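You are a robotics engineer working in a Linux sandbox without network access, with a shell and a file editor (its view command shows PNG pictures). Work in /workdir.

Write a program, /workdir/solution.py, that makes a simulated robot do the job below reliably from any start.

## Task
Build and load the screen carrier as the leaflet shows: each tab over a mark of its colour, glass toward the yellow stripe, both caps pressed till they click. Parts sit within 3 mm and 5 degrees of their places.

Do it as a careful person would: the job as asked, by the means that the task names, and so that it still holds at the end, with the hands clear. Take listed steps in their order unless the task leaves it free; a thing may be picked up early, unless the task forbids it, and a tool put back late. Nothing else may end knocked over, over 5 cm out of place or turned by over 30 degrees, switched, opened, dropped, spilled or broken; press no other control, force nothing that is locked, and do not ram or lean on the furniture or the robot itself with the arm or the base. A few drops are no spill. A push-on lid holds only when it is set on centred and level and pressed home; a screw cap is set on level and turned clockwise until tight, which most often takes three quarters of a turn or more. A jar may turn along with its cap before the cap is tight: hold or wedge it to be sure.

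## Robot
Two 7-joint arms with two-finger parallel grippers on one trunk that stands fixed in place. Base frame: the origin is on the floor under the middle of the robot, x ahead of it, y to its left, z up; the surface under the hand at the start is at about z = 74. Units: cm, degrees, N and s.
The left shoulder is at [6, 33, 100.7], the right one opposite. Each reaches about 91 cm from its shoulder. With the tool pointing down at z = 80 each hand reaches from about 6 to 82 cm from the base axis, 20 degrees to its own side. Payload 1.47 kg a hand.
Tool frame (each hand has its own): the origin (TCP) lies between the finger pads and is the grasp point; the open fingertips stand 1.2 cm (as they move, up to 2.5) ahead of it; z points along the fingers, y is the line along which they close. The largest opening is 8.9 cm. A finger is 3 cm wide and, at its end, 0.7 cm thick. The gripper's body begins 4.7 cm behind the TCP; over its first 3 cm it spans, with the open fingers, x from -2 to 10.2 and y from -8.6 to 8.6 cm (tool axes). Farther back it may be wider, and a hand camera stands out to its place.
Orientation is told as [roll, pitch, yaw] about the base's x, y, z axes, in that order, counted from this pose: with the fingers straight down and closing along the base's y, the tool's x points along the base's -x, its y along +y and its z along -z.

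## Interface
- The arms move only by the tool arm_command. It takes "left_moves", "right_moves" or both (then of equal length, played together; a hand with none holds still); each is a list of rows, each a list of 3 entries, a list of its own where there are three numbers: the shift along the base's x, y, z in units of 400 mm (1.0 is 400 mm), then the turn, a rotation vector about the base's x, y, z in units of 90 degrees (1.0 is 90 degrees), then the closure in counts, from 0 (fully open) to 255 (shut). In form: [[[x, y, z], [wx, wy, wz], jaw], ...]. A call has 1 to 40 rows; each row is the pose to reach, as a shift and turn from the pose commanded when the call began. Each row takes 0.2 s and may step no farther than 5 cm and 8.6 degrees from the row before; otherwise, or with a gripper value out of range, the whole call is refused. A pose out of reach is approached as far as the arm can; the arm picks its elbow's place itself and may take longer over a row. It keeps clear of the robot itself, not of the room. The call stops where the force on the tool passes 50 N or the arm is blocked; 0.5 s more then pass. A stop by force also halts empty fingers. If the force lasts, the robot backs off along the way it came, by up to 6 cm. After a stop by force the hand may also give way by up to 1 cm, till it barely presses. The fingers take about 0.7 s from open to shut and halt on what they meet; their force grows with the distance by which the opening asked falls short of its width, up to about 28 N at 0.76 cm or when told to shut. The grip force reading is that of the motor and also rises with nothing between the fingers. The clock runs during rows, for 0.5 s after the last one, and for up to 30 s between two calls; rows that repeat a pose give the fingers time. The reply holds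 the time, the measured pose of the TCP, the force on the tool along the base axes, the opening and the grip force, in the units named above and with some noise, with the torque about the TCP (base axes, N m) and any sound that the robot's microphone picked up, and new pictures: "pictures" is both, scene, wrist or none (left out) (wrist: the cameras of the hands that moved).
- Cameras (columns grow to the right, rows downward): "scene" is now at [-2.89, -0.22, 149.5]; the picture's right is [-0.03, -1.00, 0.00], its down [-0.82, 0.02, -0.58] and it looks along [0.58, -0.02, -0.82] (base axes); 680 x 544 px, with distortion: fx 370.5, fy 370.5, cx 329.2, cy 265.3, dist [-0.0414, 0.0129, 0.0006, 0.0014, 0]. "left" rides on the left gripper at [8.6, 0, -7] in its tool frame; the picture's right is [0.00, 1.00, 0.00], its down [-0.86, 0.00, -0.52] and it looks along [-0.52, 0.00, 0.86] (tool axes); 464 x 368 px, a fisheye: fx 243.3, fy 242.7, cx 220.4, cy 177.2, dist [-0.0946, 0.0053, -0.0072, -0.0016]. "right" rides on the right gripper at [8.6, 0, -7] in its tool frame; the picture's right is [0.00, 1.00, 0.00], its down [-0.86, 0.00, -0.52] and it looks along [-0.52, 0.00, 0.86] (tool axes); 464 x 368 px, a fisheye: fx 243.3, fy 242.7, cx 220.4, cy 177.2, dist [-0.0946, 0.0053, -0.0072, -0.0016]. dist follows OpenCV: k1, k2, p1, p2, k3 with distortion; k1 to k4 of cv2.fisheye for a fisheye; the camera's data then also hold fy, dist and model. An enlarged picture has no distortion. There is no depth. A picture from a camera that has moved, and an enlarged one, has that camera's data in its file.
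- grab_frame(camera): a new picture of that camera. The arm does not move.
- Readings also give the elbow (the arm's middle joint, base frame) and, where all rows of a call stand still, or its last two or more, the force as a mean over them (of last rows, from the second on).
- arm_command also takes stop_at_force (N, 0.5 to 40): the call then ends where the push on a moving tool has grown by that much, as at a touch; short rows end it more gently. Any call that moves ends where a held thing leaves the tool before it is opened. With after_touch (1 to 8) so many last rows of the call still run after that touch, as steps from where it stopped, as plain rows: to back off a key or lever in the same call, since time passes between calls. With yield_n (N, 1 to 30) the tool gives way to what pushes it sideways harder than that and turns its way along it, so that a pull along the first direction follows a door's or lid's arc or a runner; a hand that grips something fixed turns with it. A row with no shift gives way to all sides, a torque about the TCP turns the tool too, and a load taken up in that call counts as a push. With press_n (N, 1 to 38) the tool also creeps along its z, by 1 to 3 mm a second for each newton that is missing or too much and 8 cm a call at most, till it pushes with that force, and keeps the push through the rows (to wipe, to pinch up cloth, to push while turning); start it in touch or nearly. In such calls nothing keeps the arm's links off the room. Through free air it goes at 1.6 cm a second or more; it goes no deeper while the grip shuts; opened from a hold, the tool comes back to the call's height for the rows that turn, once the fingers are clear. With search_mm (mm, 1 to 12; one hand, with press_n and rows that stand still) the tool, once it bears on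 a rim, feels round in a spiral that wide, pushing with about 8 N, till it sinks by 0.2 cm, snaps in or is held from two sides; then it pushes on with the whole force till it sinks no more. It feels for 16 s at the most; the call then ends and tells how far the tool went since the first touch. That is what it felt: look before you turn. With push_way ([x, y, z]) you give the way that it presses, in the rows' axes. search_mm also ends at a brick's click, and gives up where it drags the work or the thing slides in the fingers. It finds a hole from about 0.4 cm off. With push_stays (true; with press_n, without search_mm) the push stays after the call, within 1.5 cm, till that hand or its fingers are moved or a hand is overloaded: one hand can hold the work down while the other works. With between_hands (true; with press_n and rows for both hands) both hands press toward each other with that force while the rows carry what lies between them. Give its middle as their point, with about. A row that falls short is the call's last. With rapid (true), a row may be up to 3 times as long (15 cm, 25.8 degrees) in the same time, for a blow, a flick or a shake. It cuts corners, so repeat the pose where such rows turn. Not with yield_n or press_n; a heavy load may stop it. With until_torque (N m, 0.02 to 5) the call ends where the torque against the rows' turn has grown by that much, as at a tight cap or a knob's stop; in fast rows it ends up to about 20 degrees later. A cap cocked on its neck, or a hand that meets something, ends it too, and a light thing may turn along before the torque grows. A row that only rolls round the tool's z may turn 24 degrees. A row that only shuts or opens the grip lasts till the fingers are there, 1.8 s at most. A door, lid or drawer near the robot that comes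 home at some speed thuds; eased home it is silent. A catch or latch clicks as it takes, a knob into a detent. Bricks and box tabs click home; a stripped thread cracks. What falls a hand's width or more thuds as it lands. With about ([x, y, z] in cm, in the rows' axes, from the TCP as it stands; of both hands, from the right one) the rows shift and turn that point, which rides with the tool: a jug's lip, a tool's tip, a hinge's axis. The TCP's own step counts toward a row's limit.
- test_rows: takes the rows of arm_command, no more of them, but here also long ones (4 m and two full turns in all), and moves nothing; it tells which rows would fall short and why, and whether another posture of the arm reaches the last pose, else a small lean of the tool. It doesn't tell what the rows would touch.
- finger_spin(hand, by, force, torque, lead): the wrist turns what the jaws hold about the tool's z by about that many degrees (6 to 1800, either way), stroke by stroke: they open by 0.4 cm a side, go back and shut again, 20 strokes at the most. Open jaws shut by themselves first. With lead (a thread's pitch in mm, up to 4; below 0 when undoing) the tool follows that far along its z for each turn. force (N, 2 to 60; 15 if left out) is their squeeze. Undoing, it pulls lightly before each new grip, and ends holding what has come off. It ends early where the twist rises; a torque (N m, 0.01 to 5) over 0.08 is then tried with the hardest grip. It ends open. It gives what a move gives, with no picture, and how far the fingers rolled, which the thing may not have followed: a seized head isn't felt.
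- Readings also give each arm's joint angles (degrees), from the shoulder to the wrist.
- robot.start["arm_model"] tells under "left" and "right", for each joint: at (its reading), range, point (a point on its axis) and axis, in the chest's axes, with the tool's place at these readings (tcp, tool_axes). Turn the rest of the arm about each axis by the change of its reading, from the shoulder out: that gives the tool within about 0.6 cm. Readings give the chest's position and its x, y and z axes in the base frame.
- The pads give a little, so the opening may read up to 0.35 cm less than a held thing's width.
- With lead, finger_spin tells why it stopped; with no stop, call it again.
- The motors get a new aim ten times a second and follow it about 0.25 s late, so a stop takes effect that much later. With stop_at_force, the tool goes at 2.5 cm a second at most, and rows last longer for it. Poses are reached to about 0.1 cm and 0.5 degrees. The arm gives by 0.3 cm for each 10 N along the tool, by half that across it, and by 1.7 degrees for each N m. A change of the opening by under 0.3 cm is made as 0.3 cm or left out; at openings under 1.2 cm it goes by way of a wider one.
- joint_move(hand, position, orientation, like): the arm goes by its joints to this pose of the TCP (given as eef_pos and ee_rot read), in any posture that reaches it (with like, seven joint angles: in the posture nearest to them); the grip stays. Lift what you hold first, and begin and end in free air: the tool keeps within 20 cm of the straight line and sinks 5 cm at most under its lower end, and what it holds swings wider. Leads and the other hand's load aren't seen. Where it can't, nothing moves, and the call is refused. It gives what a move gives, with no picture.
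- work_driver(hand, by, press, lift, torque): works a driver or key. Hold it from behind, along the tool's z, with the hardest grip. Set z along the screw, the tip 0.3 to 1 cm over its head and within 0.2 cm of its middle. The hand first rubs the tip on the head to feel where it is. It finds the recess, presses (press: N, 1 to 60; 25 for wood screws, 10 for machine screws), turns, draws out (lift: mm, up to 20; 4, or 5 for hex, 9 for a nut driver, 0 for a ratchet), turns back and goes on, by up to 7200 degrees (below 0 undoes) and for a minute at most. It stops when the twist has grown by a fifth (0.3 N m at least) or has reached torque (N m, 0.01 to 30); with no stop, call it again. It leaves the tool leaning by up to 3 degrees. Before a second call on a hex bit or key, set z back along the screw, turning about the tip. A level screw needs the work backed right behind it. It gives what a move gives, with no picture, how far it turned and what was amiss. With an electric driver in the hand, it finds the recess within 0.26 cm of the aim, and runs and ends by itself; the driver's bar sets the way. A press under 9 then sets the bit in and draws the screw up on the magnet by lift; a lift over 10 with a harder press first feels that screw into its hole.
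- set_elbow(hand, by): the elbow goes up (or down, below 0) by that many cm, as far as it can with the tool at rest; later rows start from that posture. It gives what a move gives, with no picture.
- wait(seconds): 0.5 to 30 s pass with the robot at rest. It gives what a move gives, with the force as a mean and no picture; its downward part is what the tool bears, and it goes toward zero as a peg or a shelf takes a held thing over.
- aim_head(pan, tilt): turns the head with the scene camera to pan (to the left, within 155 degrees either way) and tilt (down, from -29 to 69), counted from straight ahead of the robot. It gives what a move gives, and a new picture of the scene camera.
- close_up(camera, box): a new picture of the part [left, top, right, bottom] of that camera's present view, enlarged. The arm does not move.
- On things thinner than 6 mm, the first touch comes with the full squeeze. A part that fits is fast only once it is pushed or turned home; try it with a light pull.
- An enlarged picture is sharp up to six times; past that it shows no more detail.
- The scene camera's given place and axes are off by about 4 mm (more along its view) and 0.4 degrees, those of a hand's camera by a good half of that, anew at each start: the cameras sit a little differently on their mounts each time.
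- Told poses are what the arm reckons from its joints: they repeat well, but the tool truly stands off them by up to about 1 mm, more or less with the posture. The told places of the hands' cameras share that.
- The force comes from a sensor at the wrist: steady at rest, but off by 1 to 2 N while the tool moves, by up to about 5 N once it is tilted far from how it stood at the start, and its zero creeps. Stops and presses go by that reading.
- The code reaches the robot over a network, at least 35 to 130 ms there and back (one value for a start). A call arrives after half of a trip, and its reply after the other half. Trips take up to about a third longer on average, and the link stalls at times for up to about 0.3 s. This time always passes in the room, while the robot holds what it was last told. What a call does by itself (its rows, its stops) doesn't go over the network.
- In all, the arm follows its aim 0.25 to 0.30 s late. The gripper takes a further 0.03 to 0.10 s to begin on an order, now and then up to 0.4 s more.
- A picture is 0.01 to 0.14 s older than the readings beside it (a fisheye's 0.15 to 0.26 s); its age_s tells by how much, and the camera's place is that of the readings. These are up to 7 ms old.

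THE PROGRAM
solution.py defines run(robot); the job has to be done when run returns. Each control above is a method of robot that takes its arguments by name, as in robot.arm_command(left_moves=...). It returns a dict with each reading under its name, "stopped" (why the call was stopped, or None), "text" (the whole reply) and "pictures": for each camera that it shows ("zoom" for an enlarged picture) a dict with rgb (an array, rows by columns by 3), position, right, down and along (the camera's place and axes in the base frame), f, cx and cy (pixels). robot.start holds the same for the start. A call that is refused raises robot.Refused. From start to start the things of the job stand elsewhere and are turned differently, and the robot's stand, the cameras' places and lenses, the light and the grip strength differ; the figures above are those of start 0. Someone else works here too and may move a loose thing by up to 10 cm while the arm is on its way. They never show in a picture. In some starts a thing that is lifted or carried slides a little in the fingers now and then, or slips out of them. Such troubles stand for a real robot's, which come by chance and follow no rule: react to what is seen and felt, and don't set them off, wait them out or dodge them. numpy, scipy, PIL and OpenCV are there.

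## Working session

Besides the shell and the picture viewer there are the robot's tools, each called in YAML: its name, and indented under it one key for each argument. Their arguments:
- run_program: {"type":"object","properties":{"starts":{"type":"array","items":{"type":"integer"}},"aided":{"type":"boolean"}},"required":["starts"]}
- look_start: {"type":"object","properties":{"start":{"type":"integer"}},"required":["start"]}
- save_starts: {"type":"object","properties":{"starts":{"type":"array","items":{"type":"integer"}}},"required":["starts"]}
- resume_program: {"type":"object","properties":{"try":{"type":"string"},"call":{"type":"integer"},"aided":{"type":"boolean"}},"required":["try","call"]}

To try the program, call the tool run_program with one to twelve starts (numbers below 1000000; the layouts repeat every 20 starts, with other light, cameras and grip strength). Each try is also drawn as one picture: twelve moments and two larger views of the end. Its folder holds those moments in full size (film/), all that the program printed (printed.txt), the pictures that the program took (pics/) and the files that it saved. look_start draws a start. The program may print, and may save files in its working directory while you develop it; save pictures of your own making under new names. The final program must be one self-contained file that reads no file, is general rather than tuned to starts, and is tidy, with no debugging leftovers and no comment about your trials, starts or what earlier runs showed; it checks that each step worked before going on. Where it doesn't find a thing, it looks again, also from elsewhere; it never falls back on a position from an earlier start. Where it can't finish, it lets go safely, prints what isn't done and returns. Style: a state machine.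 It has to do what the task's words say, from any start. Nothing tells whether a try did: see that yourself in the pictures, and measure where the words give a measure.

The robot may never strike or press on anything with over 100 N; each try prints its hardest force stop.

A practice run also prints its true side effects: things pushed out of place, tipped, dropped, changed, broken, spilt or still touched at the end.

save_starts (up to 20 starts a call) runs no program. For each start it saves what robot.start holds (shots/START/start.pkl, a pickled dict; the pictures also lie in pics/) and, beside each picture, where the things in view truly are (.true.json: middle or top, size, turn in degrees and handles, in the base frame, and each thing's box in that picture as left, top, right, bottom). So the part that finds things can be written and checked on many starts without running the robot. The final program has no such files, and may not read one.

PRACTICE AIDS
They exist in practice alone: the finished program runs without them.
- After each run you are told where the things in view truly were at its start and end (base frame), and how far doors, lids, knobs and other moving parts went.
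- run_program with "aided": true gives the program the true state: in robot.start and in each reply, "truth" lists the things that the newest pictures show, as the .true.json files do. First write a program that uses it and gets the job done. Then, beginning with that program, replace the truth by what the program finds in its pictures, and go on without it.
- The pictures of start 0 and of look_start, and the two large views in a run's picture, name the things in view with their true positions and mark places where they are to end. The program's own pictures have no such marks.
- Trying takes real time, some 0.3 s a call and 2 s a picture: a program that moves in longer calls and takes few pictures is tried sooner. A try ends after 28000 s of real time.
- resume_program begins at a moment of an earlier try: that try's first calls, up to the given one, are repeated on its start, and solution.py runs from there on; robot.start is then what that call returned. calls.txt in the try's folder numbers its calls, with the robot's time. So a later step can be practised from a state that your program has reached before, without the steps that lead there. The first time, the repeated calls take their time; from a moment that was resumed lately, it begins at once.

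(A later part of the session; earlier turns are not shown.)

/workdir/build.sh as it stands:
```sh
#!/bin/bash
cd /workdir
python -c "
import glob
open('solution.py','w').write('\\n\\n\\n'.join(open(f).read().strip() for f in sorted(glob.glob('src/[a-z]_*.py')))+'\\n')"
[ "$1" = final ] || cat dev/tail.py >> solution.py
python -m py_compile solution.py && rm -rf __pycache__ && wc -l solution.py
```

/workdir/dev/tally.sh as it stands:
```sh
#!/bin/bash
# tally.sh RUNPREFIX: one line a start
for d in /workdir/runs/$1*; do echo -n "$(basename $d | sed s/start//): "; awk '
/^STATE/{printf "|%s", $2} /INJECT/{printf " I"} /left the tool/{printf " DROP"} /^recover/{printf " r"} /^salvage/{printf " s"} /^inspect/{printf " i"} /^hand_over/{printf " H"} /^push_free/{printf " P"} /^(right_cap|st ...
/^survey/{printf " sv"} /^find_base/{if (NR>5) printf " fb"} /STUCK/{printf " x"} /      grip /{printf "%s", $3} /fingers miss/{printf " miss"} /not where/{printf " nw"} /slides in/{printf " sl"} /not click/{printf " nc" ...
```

resume_program:
  try: "041_start74"
  call: 346
  aided: true

```text
start 74: the program ran to its end; ended at 912 s after 92 calls; force stops 0; side effects: none; picture: runs/042_start74/film.png
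truly, at the start (base frame, cm): carrier base middle [65.8, -2.2, 74.8], turned -85.0 degrees; ribbed side panel middle [66.2, 27.2, 77.8], turned -91.0 degrees; notched cross rail middle [66.0, 19.9, 77.3], turned -1.0 degrees; ribbed side panel middle [66.1, 23.4, 77.8], turned -91.0 degrees; notched cross rail middle [65.9, 16.1, 77.3], turned -1.0 degrees; keeper bar middle [59.9, 43.4, 74.5], turned -98.0 degrees; green-tabbed screen middle [68.2, -26.8, 78.9], turned -83.0 degrees; green-tabbed screen middle [59.6, -27.9, 78.9], turned -83.0 degrees; green-tabbed screen middle [74.0, -26.2, 78.9], turned 97.0 degrees; purple-tabbed screen middle [56.7, -28.2, 79.0], turned -83.0 degrees; purple-tabbed screen middle [65.3, -27.2, 79.0], turned 97.0 degrees; red-tabbed screen middle [62.5, -27.5, 79.1], turned -83.0 degrees; red-tabbed screen middle [71.1, -26.5, 79.1], turned -83.0 degrees; locking cap middle [64.8, -44.7, 74.8], turned -76.0 degrees; locking cap middle [55.7, -42.3, 74.8], turned 50.0 degrees; slotted screen holder middle [65.3, -27.2, 75.1], turned -83.0 degrees
truly, at the end (base frame, cm): carrier base middle [58.1, -3.1, 74.8], turned -85.0 degrees; ribbed side panel middle [57.5, 5.2, 77.9], turned -85.0 degrees; notched cross rail middle [48.8, -4.0, 82.6], turned -85.0 degrees; ribbed side panel middle [58.9, -11.5, 77.9], turned 95.0 degrees; notched cross rail middle [67.6, -2.4, 82.6], turned -85.0 degrees; keeper bar middle [58.3, -3.1, 83.7], turned 95.0 degrees; green-tabbed screen middle [53.5, -3.5, 79.9], turned -85.0 degrees; green-tabbed screen middle [55.8, -3.3, 79.9], turned -85.0 degrees; green-tabbed screen middle [51.1, -3.7, 79.9], turned -85.0 degrees; purple-tabbed screen middle [60.6, -2.9, 80.0], turned -85.0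 degrees; purple-tabbed screen middle [58.2, -3.1, 80.0], turned -85.0 degrees; red-tabbed screen middle [63.0, -2.7, 80.1], turned -85.0 degrees; red-tabbed screen middle [65.4, -2.5, 80.1], turned -85.0 degrees; locking cap middle [67.6, -2.4, 85.1], turned 24.0 degrees; locking cap middle [55.7, -42.3, 74.8], turned 50.0 degrees; slotted panel holder middle [66.1, 21.7, 74.7], turned -92.0 degrees
```

```bash
cd /workdir && dev/tally.sh 042 && sed -i 's/^DROP_STEPS = .*/DROP_STEPS = lambda rng: []/' dev/tail.py && ./build.sh
```

```text
042_74:  r sc10.7 U r sc3.1 U r|13
2692 solution.py
```

run_program:
  starts: [77,100,101,102,103,104,105,106,107,109]
  aided: true

```text
start 77: the program ran to its end; ended at 588 s after 318 calls; force stops 0; side effects: none; picture: runs/043_start77/film.png
truly, at the start (base frame, cm): carrier base middle [49.1, 2.0, 74.8], turned 171.0 degrees; ribbed side panel middle [53.3, 32.9, 77.8], turned -90.0 degrees; notched cross rail middle [53.3, 25.6, 77.3], turned 0.0 degrees; ribbed side panel middle [53.3, 29.1, 77.8], turned -90.0 degrees; notched cross rail middle [53.3, 21.8, 77.3], turned 0.0 degrees; keeper bar middle [50.5, 42.8, 74.5], turned -113.0 degrees; green-tabbed screen middle [55.3, -23.6, 78.9], turned -93.0 degrees; green-tabbed screen middle [46.6, -23.1, 78.9], turned -93.0 degrees; green-tabbed screen middle [61.1, -23.9, 78.9], turned 87.0 degrees; purple-tabbed screen middle [43.7, -22.9, 79.0], turned -93.0 degrees; purple-tabbed screen middle [52.4, -23.4, 79.0], turned 87.0 degrees; red-tabbed screen middle [49.5, -23.2, 79.1], turned -93.0 degrees; red-tabbed screen middle [58.2, -23.7, 79.1], turned -93.0 degrees; locking cap middle [64.4, -9.4, 74.8], turned -155.0 degrees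; locking cap middle [41.4, -40.9, 74.8], turned 132.0 degrees; slotted panel holder middle [53.3, 27.5, 74.7], turned -90.0 degrees
truly, at the end (base frame, cm): carrier base middle [49.1, 2.0, 74.8], turned 171.0 degrees; ribbed side panel middle [57.3, 0.6, 77.9], turned 171.0 degrees; notched cross rail middle [47.6, -7.3, 82.6], turned -9.0 degrees; ribbed side panel middle [40.9, 3.4, 77.9], turned -9.0 degrees; notched cross rail middle [50.6, 11.3, 82.6], turned -9.0 degrees; keeper bar middle [49.2, 2.0, 83.7], turned -9.0 degrees; green-tabbed screen middle [49.8, 6.7, 79.9], turned 171.0 degrees; green-tabbed screen middle [49.4, 4.4, 79.9], turned 171.0 degrees; green-tabbed screen middle [50.2, 9.0, 79.9], turned 171.0 degrees; purple-tabbed screen middle [48.6, -0.4, 80.0], turned 171.0 degrees; purple-tabbed screen middle [49.0, 1.9, 80.0], turned 171.0 degrees; red-tabbed screen middle [48.2, -2.8, 80.1], turned 171.0 degrees; red-tabbed screen middle [47.8, -5.1, 80.1], turned 171.0 degrees; locking cap middle [47.6, -7.3, 85.1], turned -106.0 degrees; locking cap middle [50.6, 11.3, 85.1], turned -27.0 degrees; slotted panel holder middle [53.3, 27.4, 74.7], turned -90.0 degrees
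The carrier is built and loaded.

start 100: the program ran to its end; ended at 577 s after 328 calls; force stops 0; side effects: none; picture: runs/043_start100/film.png
truly, at the start (base frame, cm): carrier base middle [49.6, -5.1, 74.8], turned -83.0 degrees; ribbed side panel middle [45.8, 22.3, 77.8], turned -87.0 degrees; notched cross rail middle [46.2, 15.0, 77.3], turned 3.0 degrees; ribbed side panel middle [46.0, 18.5, 77.8], turned -87.0 degrees; notched cross rail middle [46.4, 11.2, 77.3], turned 3.0 degrees; keeper bar middle [54.6, 35.8, 74.5], turned 98.0 degrees; green-tabbed screen middle [52.2, -28.6, 78.9], turned -91.0 degrees; green-tabbed screen middle [43.5, -28.5, 78.9], turned -91.0 degrees; green-tabbed screen middle [58.0, -28.6, 78.9], turned 89.0 degrees; purple-tabbed screen middle [40.6, -28.5, 79.0], turned -91.0 degrees; purple-tabbed screen middle [49.3, -28.6, 79.0], turned 89.0 degrees; red-tabbed screen middle [46.4, -28.5, 79.1], turned -91.0 degrees; red-tabbed screen middle [55.1, -28.6, 79.1], turned -91.0 degrees; locking cap middle [59.6, -42.6, 74.8], turned -136.0 degrees; locking cap middle [66.4, -28.7, 74.8], turned 134.0 degrees; slotted panel holder middle [46.1, 16.9, 74.7], turned -87.0 degrees
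truly, at the end (base frame, cm): carrier base middle [49.5, -5.1, 74.8], turned -83.0 degrees; ribbed side panel middle [50.5, -13.4, 77.9], turned 97.0 degrees; notched cross rail middle [40.1, -6.3, 82.6], turned -83.0 degrees; ribbed side panel middle [48.5, 3.1, 77.9], turned -83.0 degrees; notched cross rail middle [58.8, -4.0, 82.6], turned 97.0 degrees; keeper bar middle [49.5, -5.1, 83.7], turned -83.0 degrees; green-tabbed screen middle [44.7, -5.8, 79.9], turned -83.0 degrees; green-tabbed screen middle [42.3, -6.1, 79.9], turned -83.0 degrees; green-tabbed screen middle [47.1, -5.5, 79.9], turned -83.0 degrees; purple-tabbed screen middle [49.4, -5.2, 80.0], turned -83.0 degrees; purple-tabbed screen middle [51.8, -4.9, 80.0], turned -83.0 degrees; red-tabbed screen middle [54.2, -4.6, 80.1], turned -83.0 degrees; red-tabbed screen middle [56.6, -4.3, 80.1], turned -83.0 degrees; locking cap middle [58.8, -4.0, 85.1], turned -114.0 degrees; locking cap middle [40.1, -6.3, 85.1], turned 172.0 degrees; slotted screen holder middle [49.3, -28.6, 75.1], turned -91.0 degrees
The carrier is built and loaded.

start 101: the program ran to its end; ended at 621 s after 331 calls; force stops 0; side effects: none; picture: runs/043_start101/film.png
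truly, at the start (base frame, cm): carrier base middle [58.9, -8.3, 74.8], turned -88.0 degrees; ribbed side panel middle [56.6, 21.9, 77.8], turned -86.0 degrees; notched cross rail middle [57.1, 14.7, 77.3], turned 4.0 degrees; ribbed side panel middle [56.8, 18.2, 77.8], turned -86.0 degrees; notched cross rail middle [57.3, 10.9, 77.3], turned 4.0 degrees; keeper bar middle [53.1, 35.7, 74.5], turned -102.0 degrees; green-tabbed screen middle [55.9, -30.9, 78.9], turned -87.0 degrees; green-tabbed screen middle [47.2, -31.4, 78.9], turned -87.0 degrees; green-tabbed screen middle [61.6, -30.5, 78.9], turned 93.0 degrees; purple-tabbed screen middle [44.3, -31.6, 79.0], turned -87.0 degrees; purple-tabbed screen middle [53.0, -31.1, 79.0], turned 93.0 degrees; red-tabbed screen middle [50.1, -31.2, 79.1], turned -87.0 degrees; red-tabbed screen middle [58.8, -30.7, 79.1], turned -87.0 degrees; locking cap middle [41.1, -48.4, 74.8], turned 167.0 degrees; locking cap middle [56.8, -44.7, 74.8], turned -163.0 degrees; slotted screen holder middle [53.0, -31.1, 75.1], turned -87.0 degrees
truly, at the end (base frame, cm): carrier base middle [58.9, -8.3, 74.8], turned -88.0 degrees; ribbed side panel middle [59.2, -16.7, 77.9], turned 92.0 degrees; notched cross rail middle [49.4, -8.7, 82.6], turned -87.0 degrees; ribbed side panel middle [58.5, 0.0, 77.9], turned -88.0 degrees; notched cross rail middle [68.2, -7.9, 82.6], turned 92.0 degrees; keeper bar middle [58.9, -8.4, 83.7], turned 92.0 degrees; green-tabbed screen middle [54.0, -8.4, 79.9], turned -88.0 degrees; green-tabbed screen middle [56.4, -8.3, 79.9], turned -88.0 degrees; green-tabbed screen middle [51.6, -8.6, 79.9], turned -88.0 degrees; purple-tabbed screen middle [61.2, -8.1, 80.0], turned -88.0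 degrees; purple-tabbed screen middle [58.8, -8.2, 80.0], turned -88.0 degrees; red-tabbed screen middle [63.6, -8.0, 80.1], turned -88.0 degrees; red-tabbed screen middle [66.0, -7.9, 80.1], turned -88.0 degrees; locking cap middle [49.4, -8.7, 85.1], turned -161.0 degrees; locking cap middle [68.2, -7.9, 85.1], turned -145.0 degrees; slotted screen holder middle [52.9, -31.1, 75.1], turned -87.0 degrees
The carrier is built and loaded.

start 102: the program ran to its end; ended at 566 s after 306 calls; force stops 0; side effects: none; picture: runs/043_start102/film.png
truly, at the start (base frame, cm): carrier base middle [58.1, 4.1, 74.8], turned 91.0 degrees; ribbed side panel middle [64.3, 36.2, 77.8], turned -92.0 degrees; notched cross rail middle [64.1, 29.0, 77.3], turned -2.0 degrees; ribbed side panel middle [64.2, 32.4, 77.8], turned -92.0 degrees; notched cross rail middle [64.0, 25.2, 77.3], turned -2.0 degrees; keeper bar middle [74.9, 54.3, 74.5], turned -49.0 degrees; green-tabbed screen middle [62.7, -18.0, 78.9], turned -91.0 degrees; green-tabbed screen middle [54.0, -17.8, 78.9], turned -91.0 degrees; green-tabbed screen middle [68.5, -18.2, 78.9], turned 89.0 degrees; purple-tabbed screen middle [51.1, -17.8, 79.0], turned -91.0 degrees; purple-tabbed screen middle [59.8, -18.0, 79.0], turned 89.0 degrees; red-tabbed screen middle [56.9, -17.9, 79.1], turned -91.0 degrees; red-tabbed screen middle [65.6, -18.1, 79.1], turned -91.0 degrees; locking cap middle [48.0, -32.6, 74.8], turned -67.0 degrees; locking cap middle [77.2, -17.8, 74.8], turned 41.0 degrees; slotted panel holder middle [64.2, 30.9, 74.7], turned -92.0 degrees
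truly, at the end (base frame, cm): carrier base middle [58.1, 4.0, 74.8], turned 91.0 degrees; ribbed side panel middle [58.3, -4.3, 77.9], turned 91.0 degrees; notched cross rail middle [67.6, 4.2, 82.6], turned -89.0 degrees; ribbed side panel middle [58.0, 12.4, 77.9], turned -89.0 degrees; notched cross rail middle [48.8, 3.9, 82.6], turned -89.0 degrees; keeper bar middle [58.2, 4.0, 83.7], turned -89.0 degrees; green-tabbed screen middle [63.0, 4.2, 79.9], turned 91.0 degrees; green-tabbed screen middle [60.6, 4.2, 79.9], turned 91.0 degrees; green-tabbed screen middle [65.4, 4.3, 79.9], turned 91.0 degrees; purple-tabbed screen middle [55.8, 4.1, 80.0], turned 91.0 degrees; purple-tabbed screen middle [58.2, 4.1, 80.0], turned 91.0 degrees; red-tabbed screen middle [53.4, 4.0, 80.1], turned 91.0 degrees; red-tabbed screen middle [51.0, 4.0, 80.1], turned 91.0 degrees; locking cap middle [48.8, 3.9, 85.1], turned -125.0 degrees; locking cap middle [67.6, 4.2, 85.1], turned 87.0 degrees
The carrier is built and loaded.

start 103: the program ran to its end; ended at 597 s after 331 calls; force stops 0; side effects: none; picture: runs/043_start103/film.png
truly, at the start (base frame, cm): carrier base middle [58.3, -10.0, 74.8], turned -90.0 degrees; ribbed side panel middle [57.7, 16.5, 77.8], turned -95.0 degrees; notched cross rail middle [57.1, 9.2, 77.3], turned -5.0 degrees; ribbed side panel middle [57.4, 12.7, 77.8], turned -95.0 degrees; notched cross rail middle [56.8, 5.4, 77.3], turned -5.0 degrees; keeper bar middle [69.8, 27.5, 74.5], turned 110.0 degrees; green-tabbed screen middle [63.3, -31.3, 78.9], turned -89.0 degrees; green-tabbed screen middle [54.6, -31.4, 78.9], turned -89.0 degrees; green-tabbed screen middle [69.1, -31.2, 78.9], turned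 91.0 degrees; purple-tabbed screen middle [51.7, -31.4, 79.0], turned -89.0 degrees; purple-tabbed screen middle [60.4, -31.3, 79.0], turned 91.0 degrees; red-tabbed screen middle [57.5, -31.4, 79.1], turned -89.0 degrees; red-tabbed screen middle [66.2, -31.2, 79.1], turned -89.0 degrees; locking cap middle [73.0, -44.5, 74.8], turned -30.0 degrees; locking cap middle [44.6, -40.3, 74.8], turned 100.0 degrees; slotted panel holder middle [57.2, 11.1, 74.7], turned -95.0 degrees
truly, at the end (base frame, cm): carrier base middle [58.3, -10.0, 74.8], turned -90.0 degrees; ribbed side panel middle [58.3, -1.6, 77.9], turned -90.0 degrees; notched cross rail middle [49.0, -10.0, 82.6], turned 90.0 degrees; ribbed side panel middle [58.4, -18.3, 77.9], turned 90.0 degrees; notched cross rail middle [67.8, -10.0, 82.6], turned 90.0 degrees; keeper bar middle [58.4, -10.0, 83.7], turned -90.0 degrees; green-tabbed screen middle [53.6, -9.9, 79.9], turned -90.0 degrees; green-tabbed screen middle [56.0, -9.9, 79.9], turned -90.0 degrees; green-tabbed screen middle [51.2, -9.9, 79.9], turned -90.0 degrees; purple-tabbed screen middle [60.7, -9.9, 80.0], turned -90.0 degrees; purple-tabbed screen middle [58.4, -9.9, 80.0], turned -90.0 degrees; red-tabbed screen middle [63.2, -9.9, 80.1], turned -90.0 degrees; red-tabbed screen middle [65.5, -9.9, 80.1], turned -90.0 degrees; locking cap middle [67.8, -10.0, 85.1], turned -29.0 degrees; locking cap middle [49.0, -10.0, 85.1], turned -67.0 degrees; slotted screen holder middle [60.4, -31.3, 75.1], turned -89.0 degrees
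The carrier is built and loaded.

start 104: the program ran to its end; ended at 568 s after 317 calls; force stops 0; side effects: none; picture: runs/043_start104/film.png
truly, at the start (base frame, cm): carrier base middle [56.5, -5.3, 74.8], turned -75.0 degrees; ribbed side panel middle [62.9, 25.6, 77.8], turned -93.0 degrees; notched cross rail middle [62.6, 18.3, 77.3], turned -3.0 degrees; ribbed side panel middle [62.7, 21.8, 77.8], turned -93.0 degrees; notched cross rail middle [62.4, 14.5, 77.3], turned -3.0 degrees; keeper bar middle [60.9, 41.2, 74.5], turned -97.0 degrees; green-tabbed screen middle [64.0, -32.8, 78.9], turned -85.0 degrees; green-tabbed screen middle [55.4, -33.6, 78.9], turned -85.0 degrees; green-tabbed screen middle [69.8, -32.3, 78.9], turned 95.0 degrees; purple-tabbed screen middle [52.5, -33.9, 79.0], turned -85.0 degrees; purple-tabbed screen middle [61.1, -33.1, 79.0], turned 95.0 degrees; red-tabbed screen middle [58.3, -33.3, 79.1], turned -85.0 degrees; red-tabbed screen middle [66.9, -32.6, 79.1], turned -85.0 degrees; locking cap middle [40.6, -45.7, 74.8], turned 116.0 degrees; locking cap middle [39.8, -26.5, 74.8], turned 18.0 degrees; slotted screen holder middle [61.1, -33.1, 75.1], turned -85.0 degrees
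truly, at the end (base frame, cm): carrier base middle [56.4, -5.3, 74.8], turned -75.0 degrees; ribbed side panel middle [54.3, 2.8, 77.9], turned -75.0 degrees; notched cross rail middle [65.6, -2.8, 82.6], turned 105.0 degrees; ribbed side panel middle [58.7, -13.3, 77.9], turned 105.0 degrees; notched cross rail middle [47.4, -7.8, 82.6], turned -75.0 degrees; keeper bar middle [56.5, -5.3, 83.7], turned 105.0 degrees; green-tabbed screen middle [51.9, -6.4, 79.9], turned -75.0 degrees; green-tabbed screen middle [54.2, -5.8, 79.9], turned -75.0 degrees; green-tabbed screen middle [49.5, -7.1, 79.9], turned -75.0 degrees; purple-tabbed screen middle [58.8, -4.5, 80.0], turned -75.0 degrees; purple-tabbed screen middle [56.5, -5.2, 80.0], turned -75.0 degrees; red-tabbed screen middle [61.2, -3.9, 80.1], turned -75.0 degrees; red-tabbed screen middle [63.4, -3.3, 80.1], turned -75.0 degrees; locking cap middle [65.6, -2.8, 85.1], turned 162.0 degrees; locking cap middle [47.4, -7.8, 85.1], turned 34.0 degrees; slotted screen holder middle [61.2, -33.1, 75.1], turned -85.0 degrees
The carrier is built and loaded.

start 105: the program ran to its end; ended at 752 s after 368 calls; force stops 0; side effects: none; picture: runs/043_start105/film.png
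truly, at the start (base frame, cm): carrier base middle [58.6, -1.2, 74.8], turned -103.0 degrees; ribbed side panel middle [57.5, 27.3, 77.8], turned -85.0 degrees; notched cross rail middle [58.2, 20.1, 77.3], turned 5.0 degrees; ribbed side panel middle [57.9, 23.5, 77.8], turned -85.0 degrees; notched cross rail middle [58.5, 16.3, 77.3], turned 5.0 degrees; keeper bar middle [54.9, 36.2, 74.5], turned 97.0 degrees; green-tabbed screen middle [64.8, -28.7, 78.9], turned -97.0 degrees; green-tabbed screen middle [56.1, -27.7, 78.9], turned -97.0 degrees; green-tabbed screen middle [70.5, -29.4, 78.9], turned 83.0 degrees; purple-tabbed screen middle [53.3, -27.3, 79.0], turned -97.0 degrees; purple-tabbed screen middle [61.9, -28.4, 79.0], turned 83.0 degrees; red-tabbed screen middle [59.0, -28.0, 79.1], turned -97.0 degrees; red-tabbed screen middle [67.7, -29.1, 79.1], turned -97.0 degrees; locking cap middle [47.1, -22.4, 74.8], turned 23.0 degrees; locking cap middle [46.5, -30.8, 74.8], turned -77.0 degrees; slotted panel holder middle [58.0, 22.0, 74.7], turned -85.0 degrees
truly, at the end (base frame, cm): carrier base middle [58.6, -1.2, 74.8], turned -103.0 degrees; ribbed side panel middle [60.5, 6.9, 77.9], turned -102.0 degrees; notched cross rail middle [49.5, 0.8, 82.6], turned 77.0 degrees; ribbed side panel middle [56.9, -9.4, 77.9], turned 78.0 degrees; notched cross rail middle [67.9, -3.3, 82.6], turned 77.0 degrees; keeper bar middle [58.7, -1.2, 83.7], turned 78.0 degrees; green-tabbed screen middle [54.0, -0.2, 79.9], turned -102.0 degrees; green-tabbed screen middle [56.4, -0.7, 79.9], turned -103.0 degrees; green-tabbed screen middle [51.6, 0.4, 79.9], turned -103.0 degrees; purple-tabbed screen middle [61.0, -1.7, 80.0], turned -103.0 degrees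; purple-tabbed screen middle [58.7, -1.2, 80.0], turned -103.0 degrees; red-tabbed screen middle [63.3, -2.2, 80.1], turned -103.0 degrees; red-tabbed screen middle [65.7, -2.8, 80.1], turned -103.0 degrees; locking cap middle [49.5, 0.8, 85.1], turned 15.0 degrees; locking cap middle [67.9, -3.3, 85.1], turned -158.0 degrees
The carrier is built and loaded.

start 106: the program ran to its end; ended at 539 s after 300 calls; force stops 0; side effects: none; picture: runs/043_start106/film.png
truly, at the start (base frame, cm): carrier base middle [55.2, -6.8, 74.8], turned 102.0 degrees; ribbed side panel middle [49.7, 21.3, 77.8], turned -88.0 degrees; notched cross rail middle [50.0, 14.0, 77.3], turned 2.0 degrees; ribbed side panel middle [49.9, 17.5, 77.8], turned -88.0 degrees; notched cross rail middle [50.2, 10.2, 77.3], turned 2.0 degrees; keeper bar middle [55.3, 35.5, 74.5], turned 68.0 degrees; green-tabbed screen middle [62.7, -33.4, 78.9], turned -88.0 degrees; green-tabbed screen middle [54.0, -33.7, 78.9], turned -88.0 degrees; green-tabbed screen middle [68.5, -33.2, 78.9], turned 92.0 degrees; purple-tabbed screen middle [51.1, -33.8, 79.0], turned -88.0 degrees; purple-tabbed screen middle [59.8, -33.5, 79.0], turned 92.0 degrees; red-tabbed screen middle [56.9, -33.6, 79.1], turned -88.0 degrees; red-tabbed screen middle [65.6, -33.3, 79.1], turned -88.0 degrees; locking cap middle [53.8, -57.7, 74.8], turned -48.0 degrees; locking cap middle [45.2, -27.6, 74.8], turned 120.0 degrees; slotted panel holder middle [49.9, 15.9, 74.7], turned -88.0 degrees
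truly, at the end (base frame, cm): carrier base middle [55.2, -6.8, 74.8], turned 102.0 degrees; ribbed side panel middle [53.3, 1.3, 77.9], turned -78.0 degrees; notched cross rail middle [64.4, -4.8, 82.6], turned 102.0 degrees; ribbed side panel middle [56.9, -15.0, 77.9], turned 102.0 degrees; notched cross rail middle [46.0, -8.8, 82.6], turned -78.0 degrees; keeper bar middle [55.2, -6.8, 83.7], turned 103.0 degrees; green-tabbed screen middle [59.8, -5.9, 79.9], turned 102.0 degrees; green-tabbed screen middle [57.4, -6.4, 79.9], turned 102.0 degrees; green-tabbed screen middle [62.1, -5.3, 79.9], turned 102.0 degrees; purple-tabbed screen middle [52.8, -7.4, 80.0], turned 102.0 degrees; purple-tabbed screen middle [55.2, -6.9, 80.0], turned 102.0 degrees; red-tabbed screen middle [50.4, -8.0, 80.1], turned 102.0 degrees; red-tabbed screen middle [48.1, -8.5, 80.1], turned 102.0 degrees; locking cap middle [46.0, -8.8, 85.1], turned 114.0 degrees; locking cap middle [64.4, -4.8, 85.1], turned 148.0 degrees; slotted screen holder middle [59.8, -33.5, 75.1], turned -88.0 degrees
The carrier is built and loaded.

start 107: the program ran to its end; ended at 1079 s after 492 calls; force stops 0; side effects: none; picture: runs/043_start107/film.png
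truly, at the start (base frame, cm): carrier base middle [60.4, 9.3, 74.8], turned -2.0 degrees; ribbed side panel middle [62.9, 37.5, 77.8], turned -81.0 degrees; notched cross rail middle [64.1, 30.4, 77.3], turned 9.0 degrees; ribbed side panel middle [63.6, 33.8, 77.8], turned -81.0 degrees; notched cross rail middle [64.8, 26.6, 77.3], turned 9.0 degrees; keeper bar middle [73.9, 52.0, 74.5], turned 61.0 degrees; green-tabbed screen middle [72.6, -14.6, 78.9], turned -91.0 degrees; green-tabbed screen middle [63.9, -14.4, 78.9], turned -91.0 degrees; green-tabbed screen middle [78.4, -14.7, 78.9], turned 89.0 degrees; purple-tabbed screen middle [61.0, -14.4, 79.0], turned -91.0 degrees; purple-tabbed screen middle [69.7, -14.6, 79.0], turned 89.0 degrees; red-tabbed screen middle [66.8, -14.5, 79.1], turned -91.0 degrees; red-tabbed screen middle [75.5, -14.7, 79.1], turned -91.0 degrees; locking cap middle [87.1, -20.9, 74.8], turned -81.0 degrees; locking cap middle [80.3, -28.7, 74.8], turned -55.0 degrees; slotted panel holder middle [63.8, 32.2, 74.7], turned -81.0 degrees
truly, at the end (base frame, cm): carrier base middle [60.4, 9.2, 74.8], turned -2.0 degrees; ribbed side panel middle [52.1, 9.5, 77.9], turned -2.0 degrees; notched cross rail middle [60.1, -0.1, 82.6], turned 178.0 degrees; ribbed side panel middle [68.8, 9.0, 77.9], turned 178.0 degrees; notched cross rail middle [60.7, 18.6, 82.6], turned -2.0 degrees; keeper bar middle [60.4, 9.4, 83.7], turned 178.0 degrees; green-tabbed screen middle [60.4, 4.5, 79.9], turned -2.0 degrees; green-tabbed screen middle [60.4, 6.9, 79.9], turned -2.0 degrees; green-tabbed screen middle [60.3, 2.0, 79.9], turned -2.0 degrees; purple-tabbed screen middle [60.6, 11.6, 80.0], turned -2.0 degrees; purple-tabbed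 screen middle [60.5, 9.2, 80.0], turned -2.0 degrees; red-tabbed screen middle [60.7, 16.4, 80.1], turned -2.0 degrees; red-tabbed screen middle [60.7, 14.0, 80.1], turned -2.0 degrees; locking cap middle [60.1, -0.1, 85.1], turned 170.0 degrees; locking cap middle [60.7, 18.6, 85.1], turned 3.0 degrees
The carrier is built and loaded.

start 109: the program ran to its end; ended at 845 s after 485 calls; force stops 0; side effects: none; picture: runs/043_start109/film.png
truly, at the start (base frame, cm): carrier base middle [59.2, 5.0, 74.8], turned -91.0 degrees; ribbed side panel middle [62.1, 31.1, 77.8], turned -95.0 degrees; notched cross rail middle [61.5, 23.8, 77.3], turned -5.0 degrees; ribbed side panel middle [61.8, 27.3, 77.8], turned -95.0 degrees; notched cross rail middle [61.2, 20.0, 77.3], turned -5.0 degrees; keeper bar middle [68.7, 49.9, 74.5], turned -31.0 degrees; green-tabbed screen middle [61.7, -20.7, 78.9], turned -104.0 degrees; green-tabbed screen middle [53.2, -18.6, 78.9], turned -104.0 degrees; green-tabbed screen middle [67.3, -22.1, 78.9], turned 76.0 degrees; purple-tabbed screen middle [50.4, -17.9, 79.0], turned -104.0 degrees; purple-tabbed screen middle [58.9, -20.0, 79.0], turned 76.0 degrees; red-tabbed screen middle [56.1, -19.3, 79.1], turned -104.0 degrees; red-tabbed screen middle [64.5, -21.4, 79.1], turned -104.0 degrees; locking cap middle [72.5, -36.8, 74.8], turned -57.0 degrees; locking cap middle [52.8, -36.5, 74.8], turned 26.0 degrees; slotted panel holder middle [61.7, 25.7, 74.7], turned -95.0 degrees
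truly, at the end (base frame, cm): carrier base middle [59.2, 5.0, 74.8], turned -91.0 degrees; ribbed side panel middle [59.3, 13.4, 77.9], turned -91.0 degrees; notched cross rail middle [68.6, 4.9, 82.6], turned 90.0 degrees; ribbed side panel middle [59.2, -3.3, 77.9], turned 89.0 degrees; notched cross rail middle [49.8, 5.1, 82.6], turned 90.0 degrees; keeper bar middle [59.1, 4.9, 83.7], turned -90.0 degrees; green-tabbed screen middle [54.4, 5.1, 79.9], turned -90.0 degrees; green-tabbed screen middle [56.8, 5.1, 79.9], turned -90.0 degrees; green-tabbed screen middle [52.0, 5.1, 79.9], turned -90.0 degrees; purple-tabbed screen middle [61.7, 5.0, 80.0], turned -90.0 degrees; purple-tabbed screen middle [59.2, 5.0, 80.0], turned -90.0 degrees; red-tabbed screen middle [64.0, 5.0, 80.1], turned -90.0 degrees; red-tabbed screen middle [66.4, 5.0, 80.1], turned -90.0 degrees; locking cap middle [68.6, 4.9, 85.1], turned 48.0 degrees; locking cap middle [49.8, 5.1, 85.1], turned 70.0 degrees
The carrier is built and loaded.
```

```bash
cd /workdir && dev/tally.sh 043
```

```text
043_100: |8 x x x i|14 DONE
043_101: |2 sl i|4 x|10 x|14 DONE
043_102: |12 sv|14 DONE
043_103: |4 x x|6 x x|14 DONE
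043_104: |14 DONE
043_105: |1 DROP r sc7.7 i H i|12 miss nw sv|14 DONE
043_106: |14 DONE
043_107: |3 DROP r sc17.2 P r sc26.5 P r sc8.8 i H i|4 miss miss miss r sc7.4 r sc7.5 r sc7.8 i H i|8 x|12 sv|14 DONE
043_109: |4 x x x i x x x x i|5 x x x i|6 x x x i|7 x|9 x x x i|10 x x x i|14 DONE
043_77: |2 nw|3 nw sv|14 DONE
```

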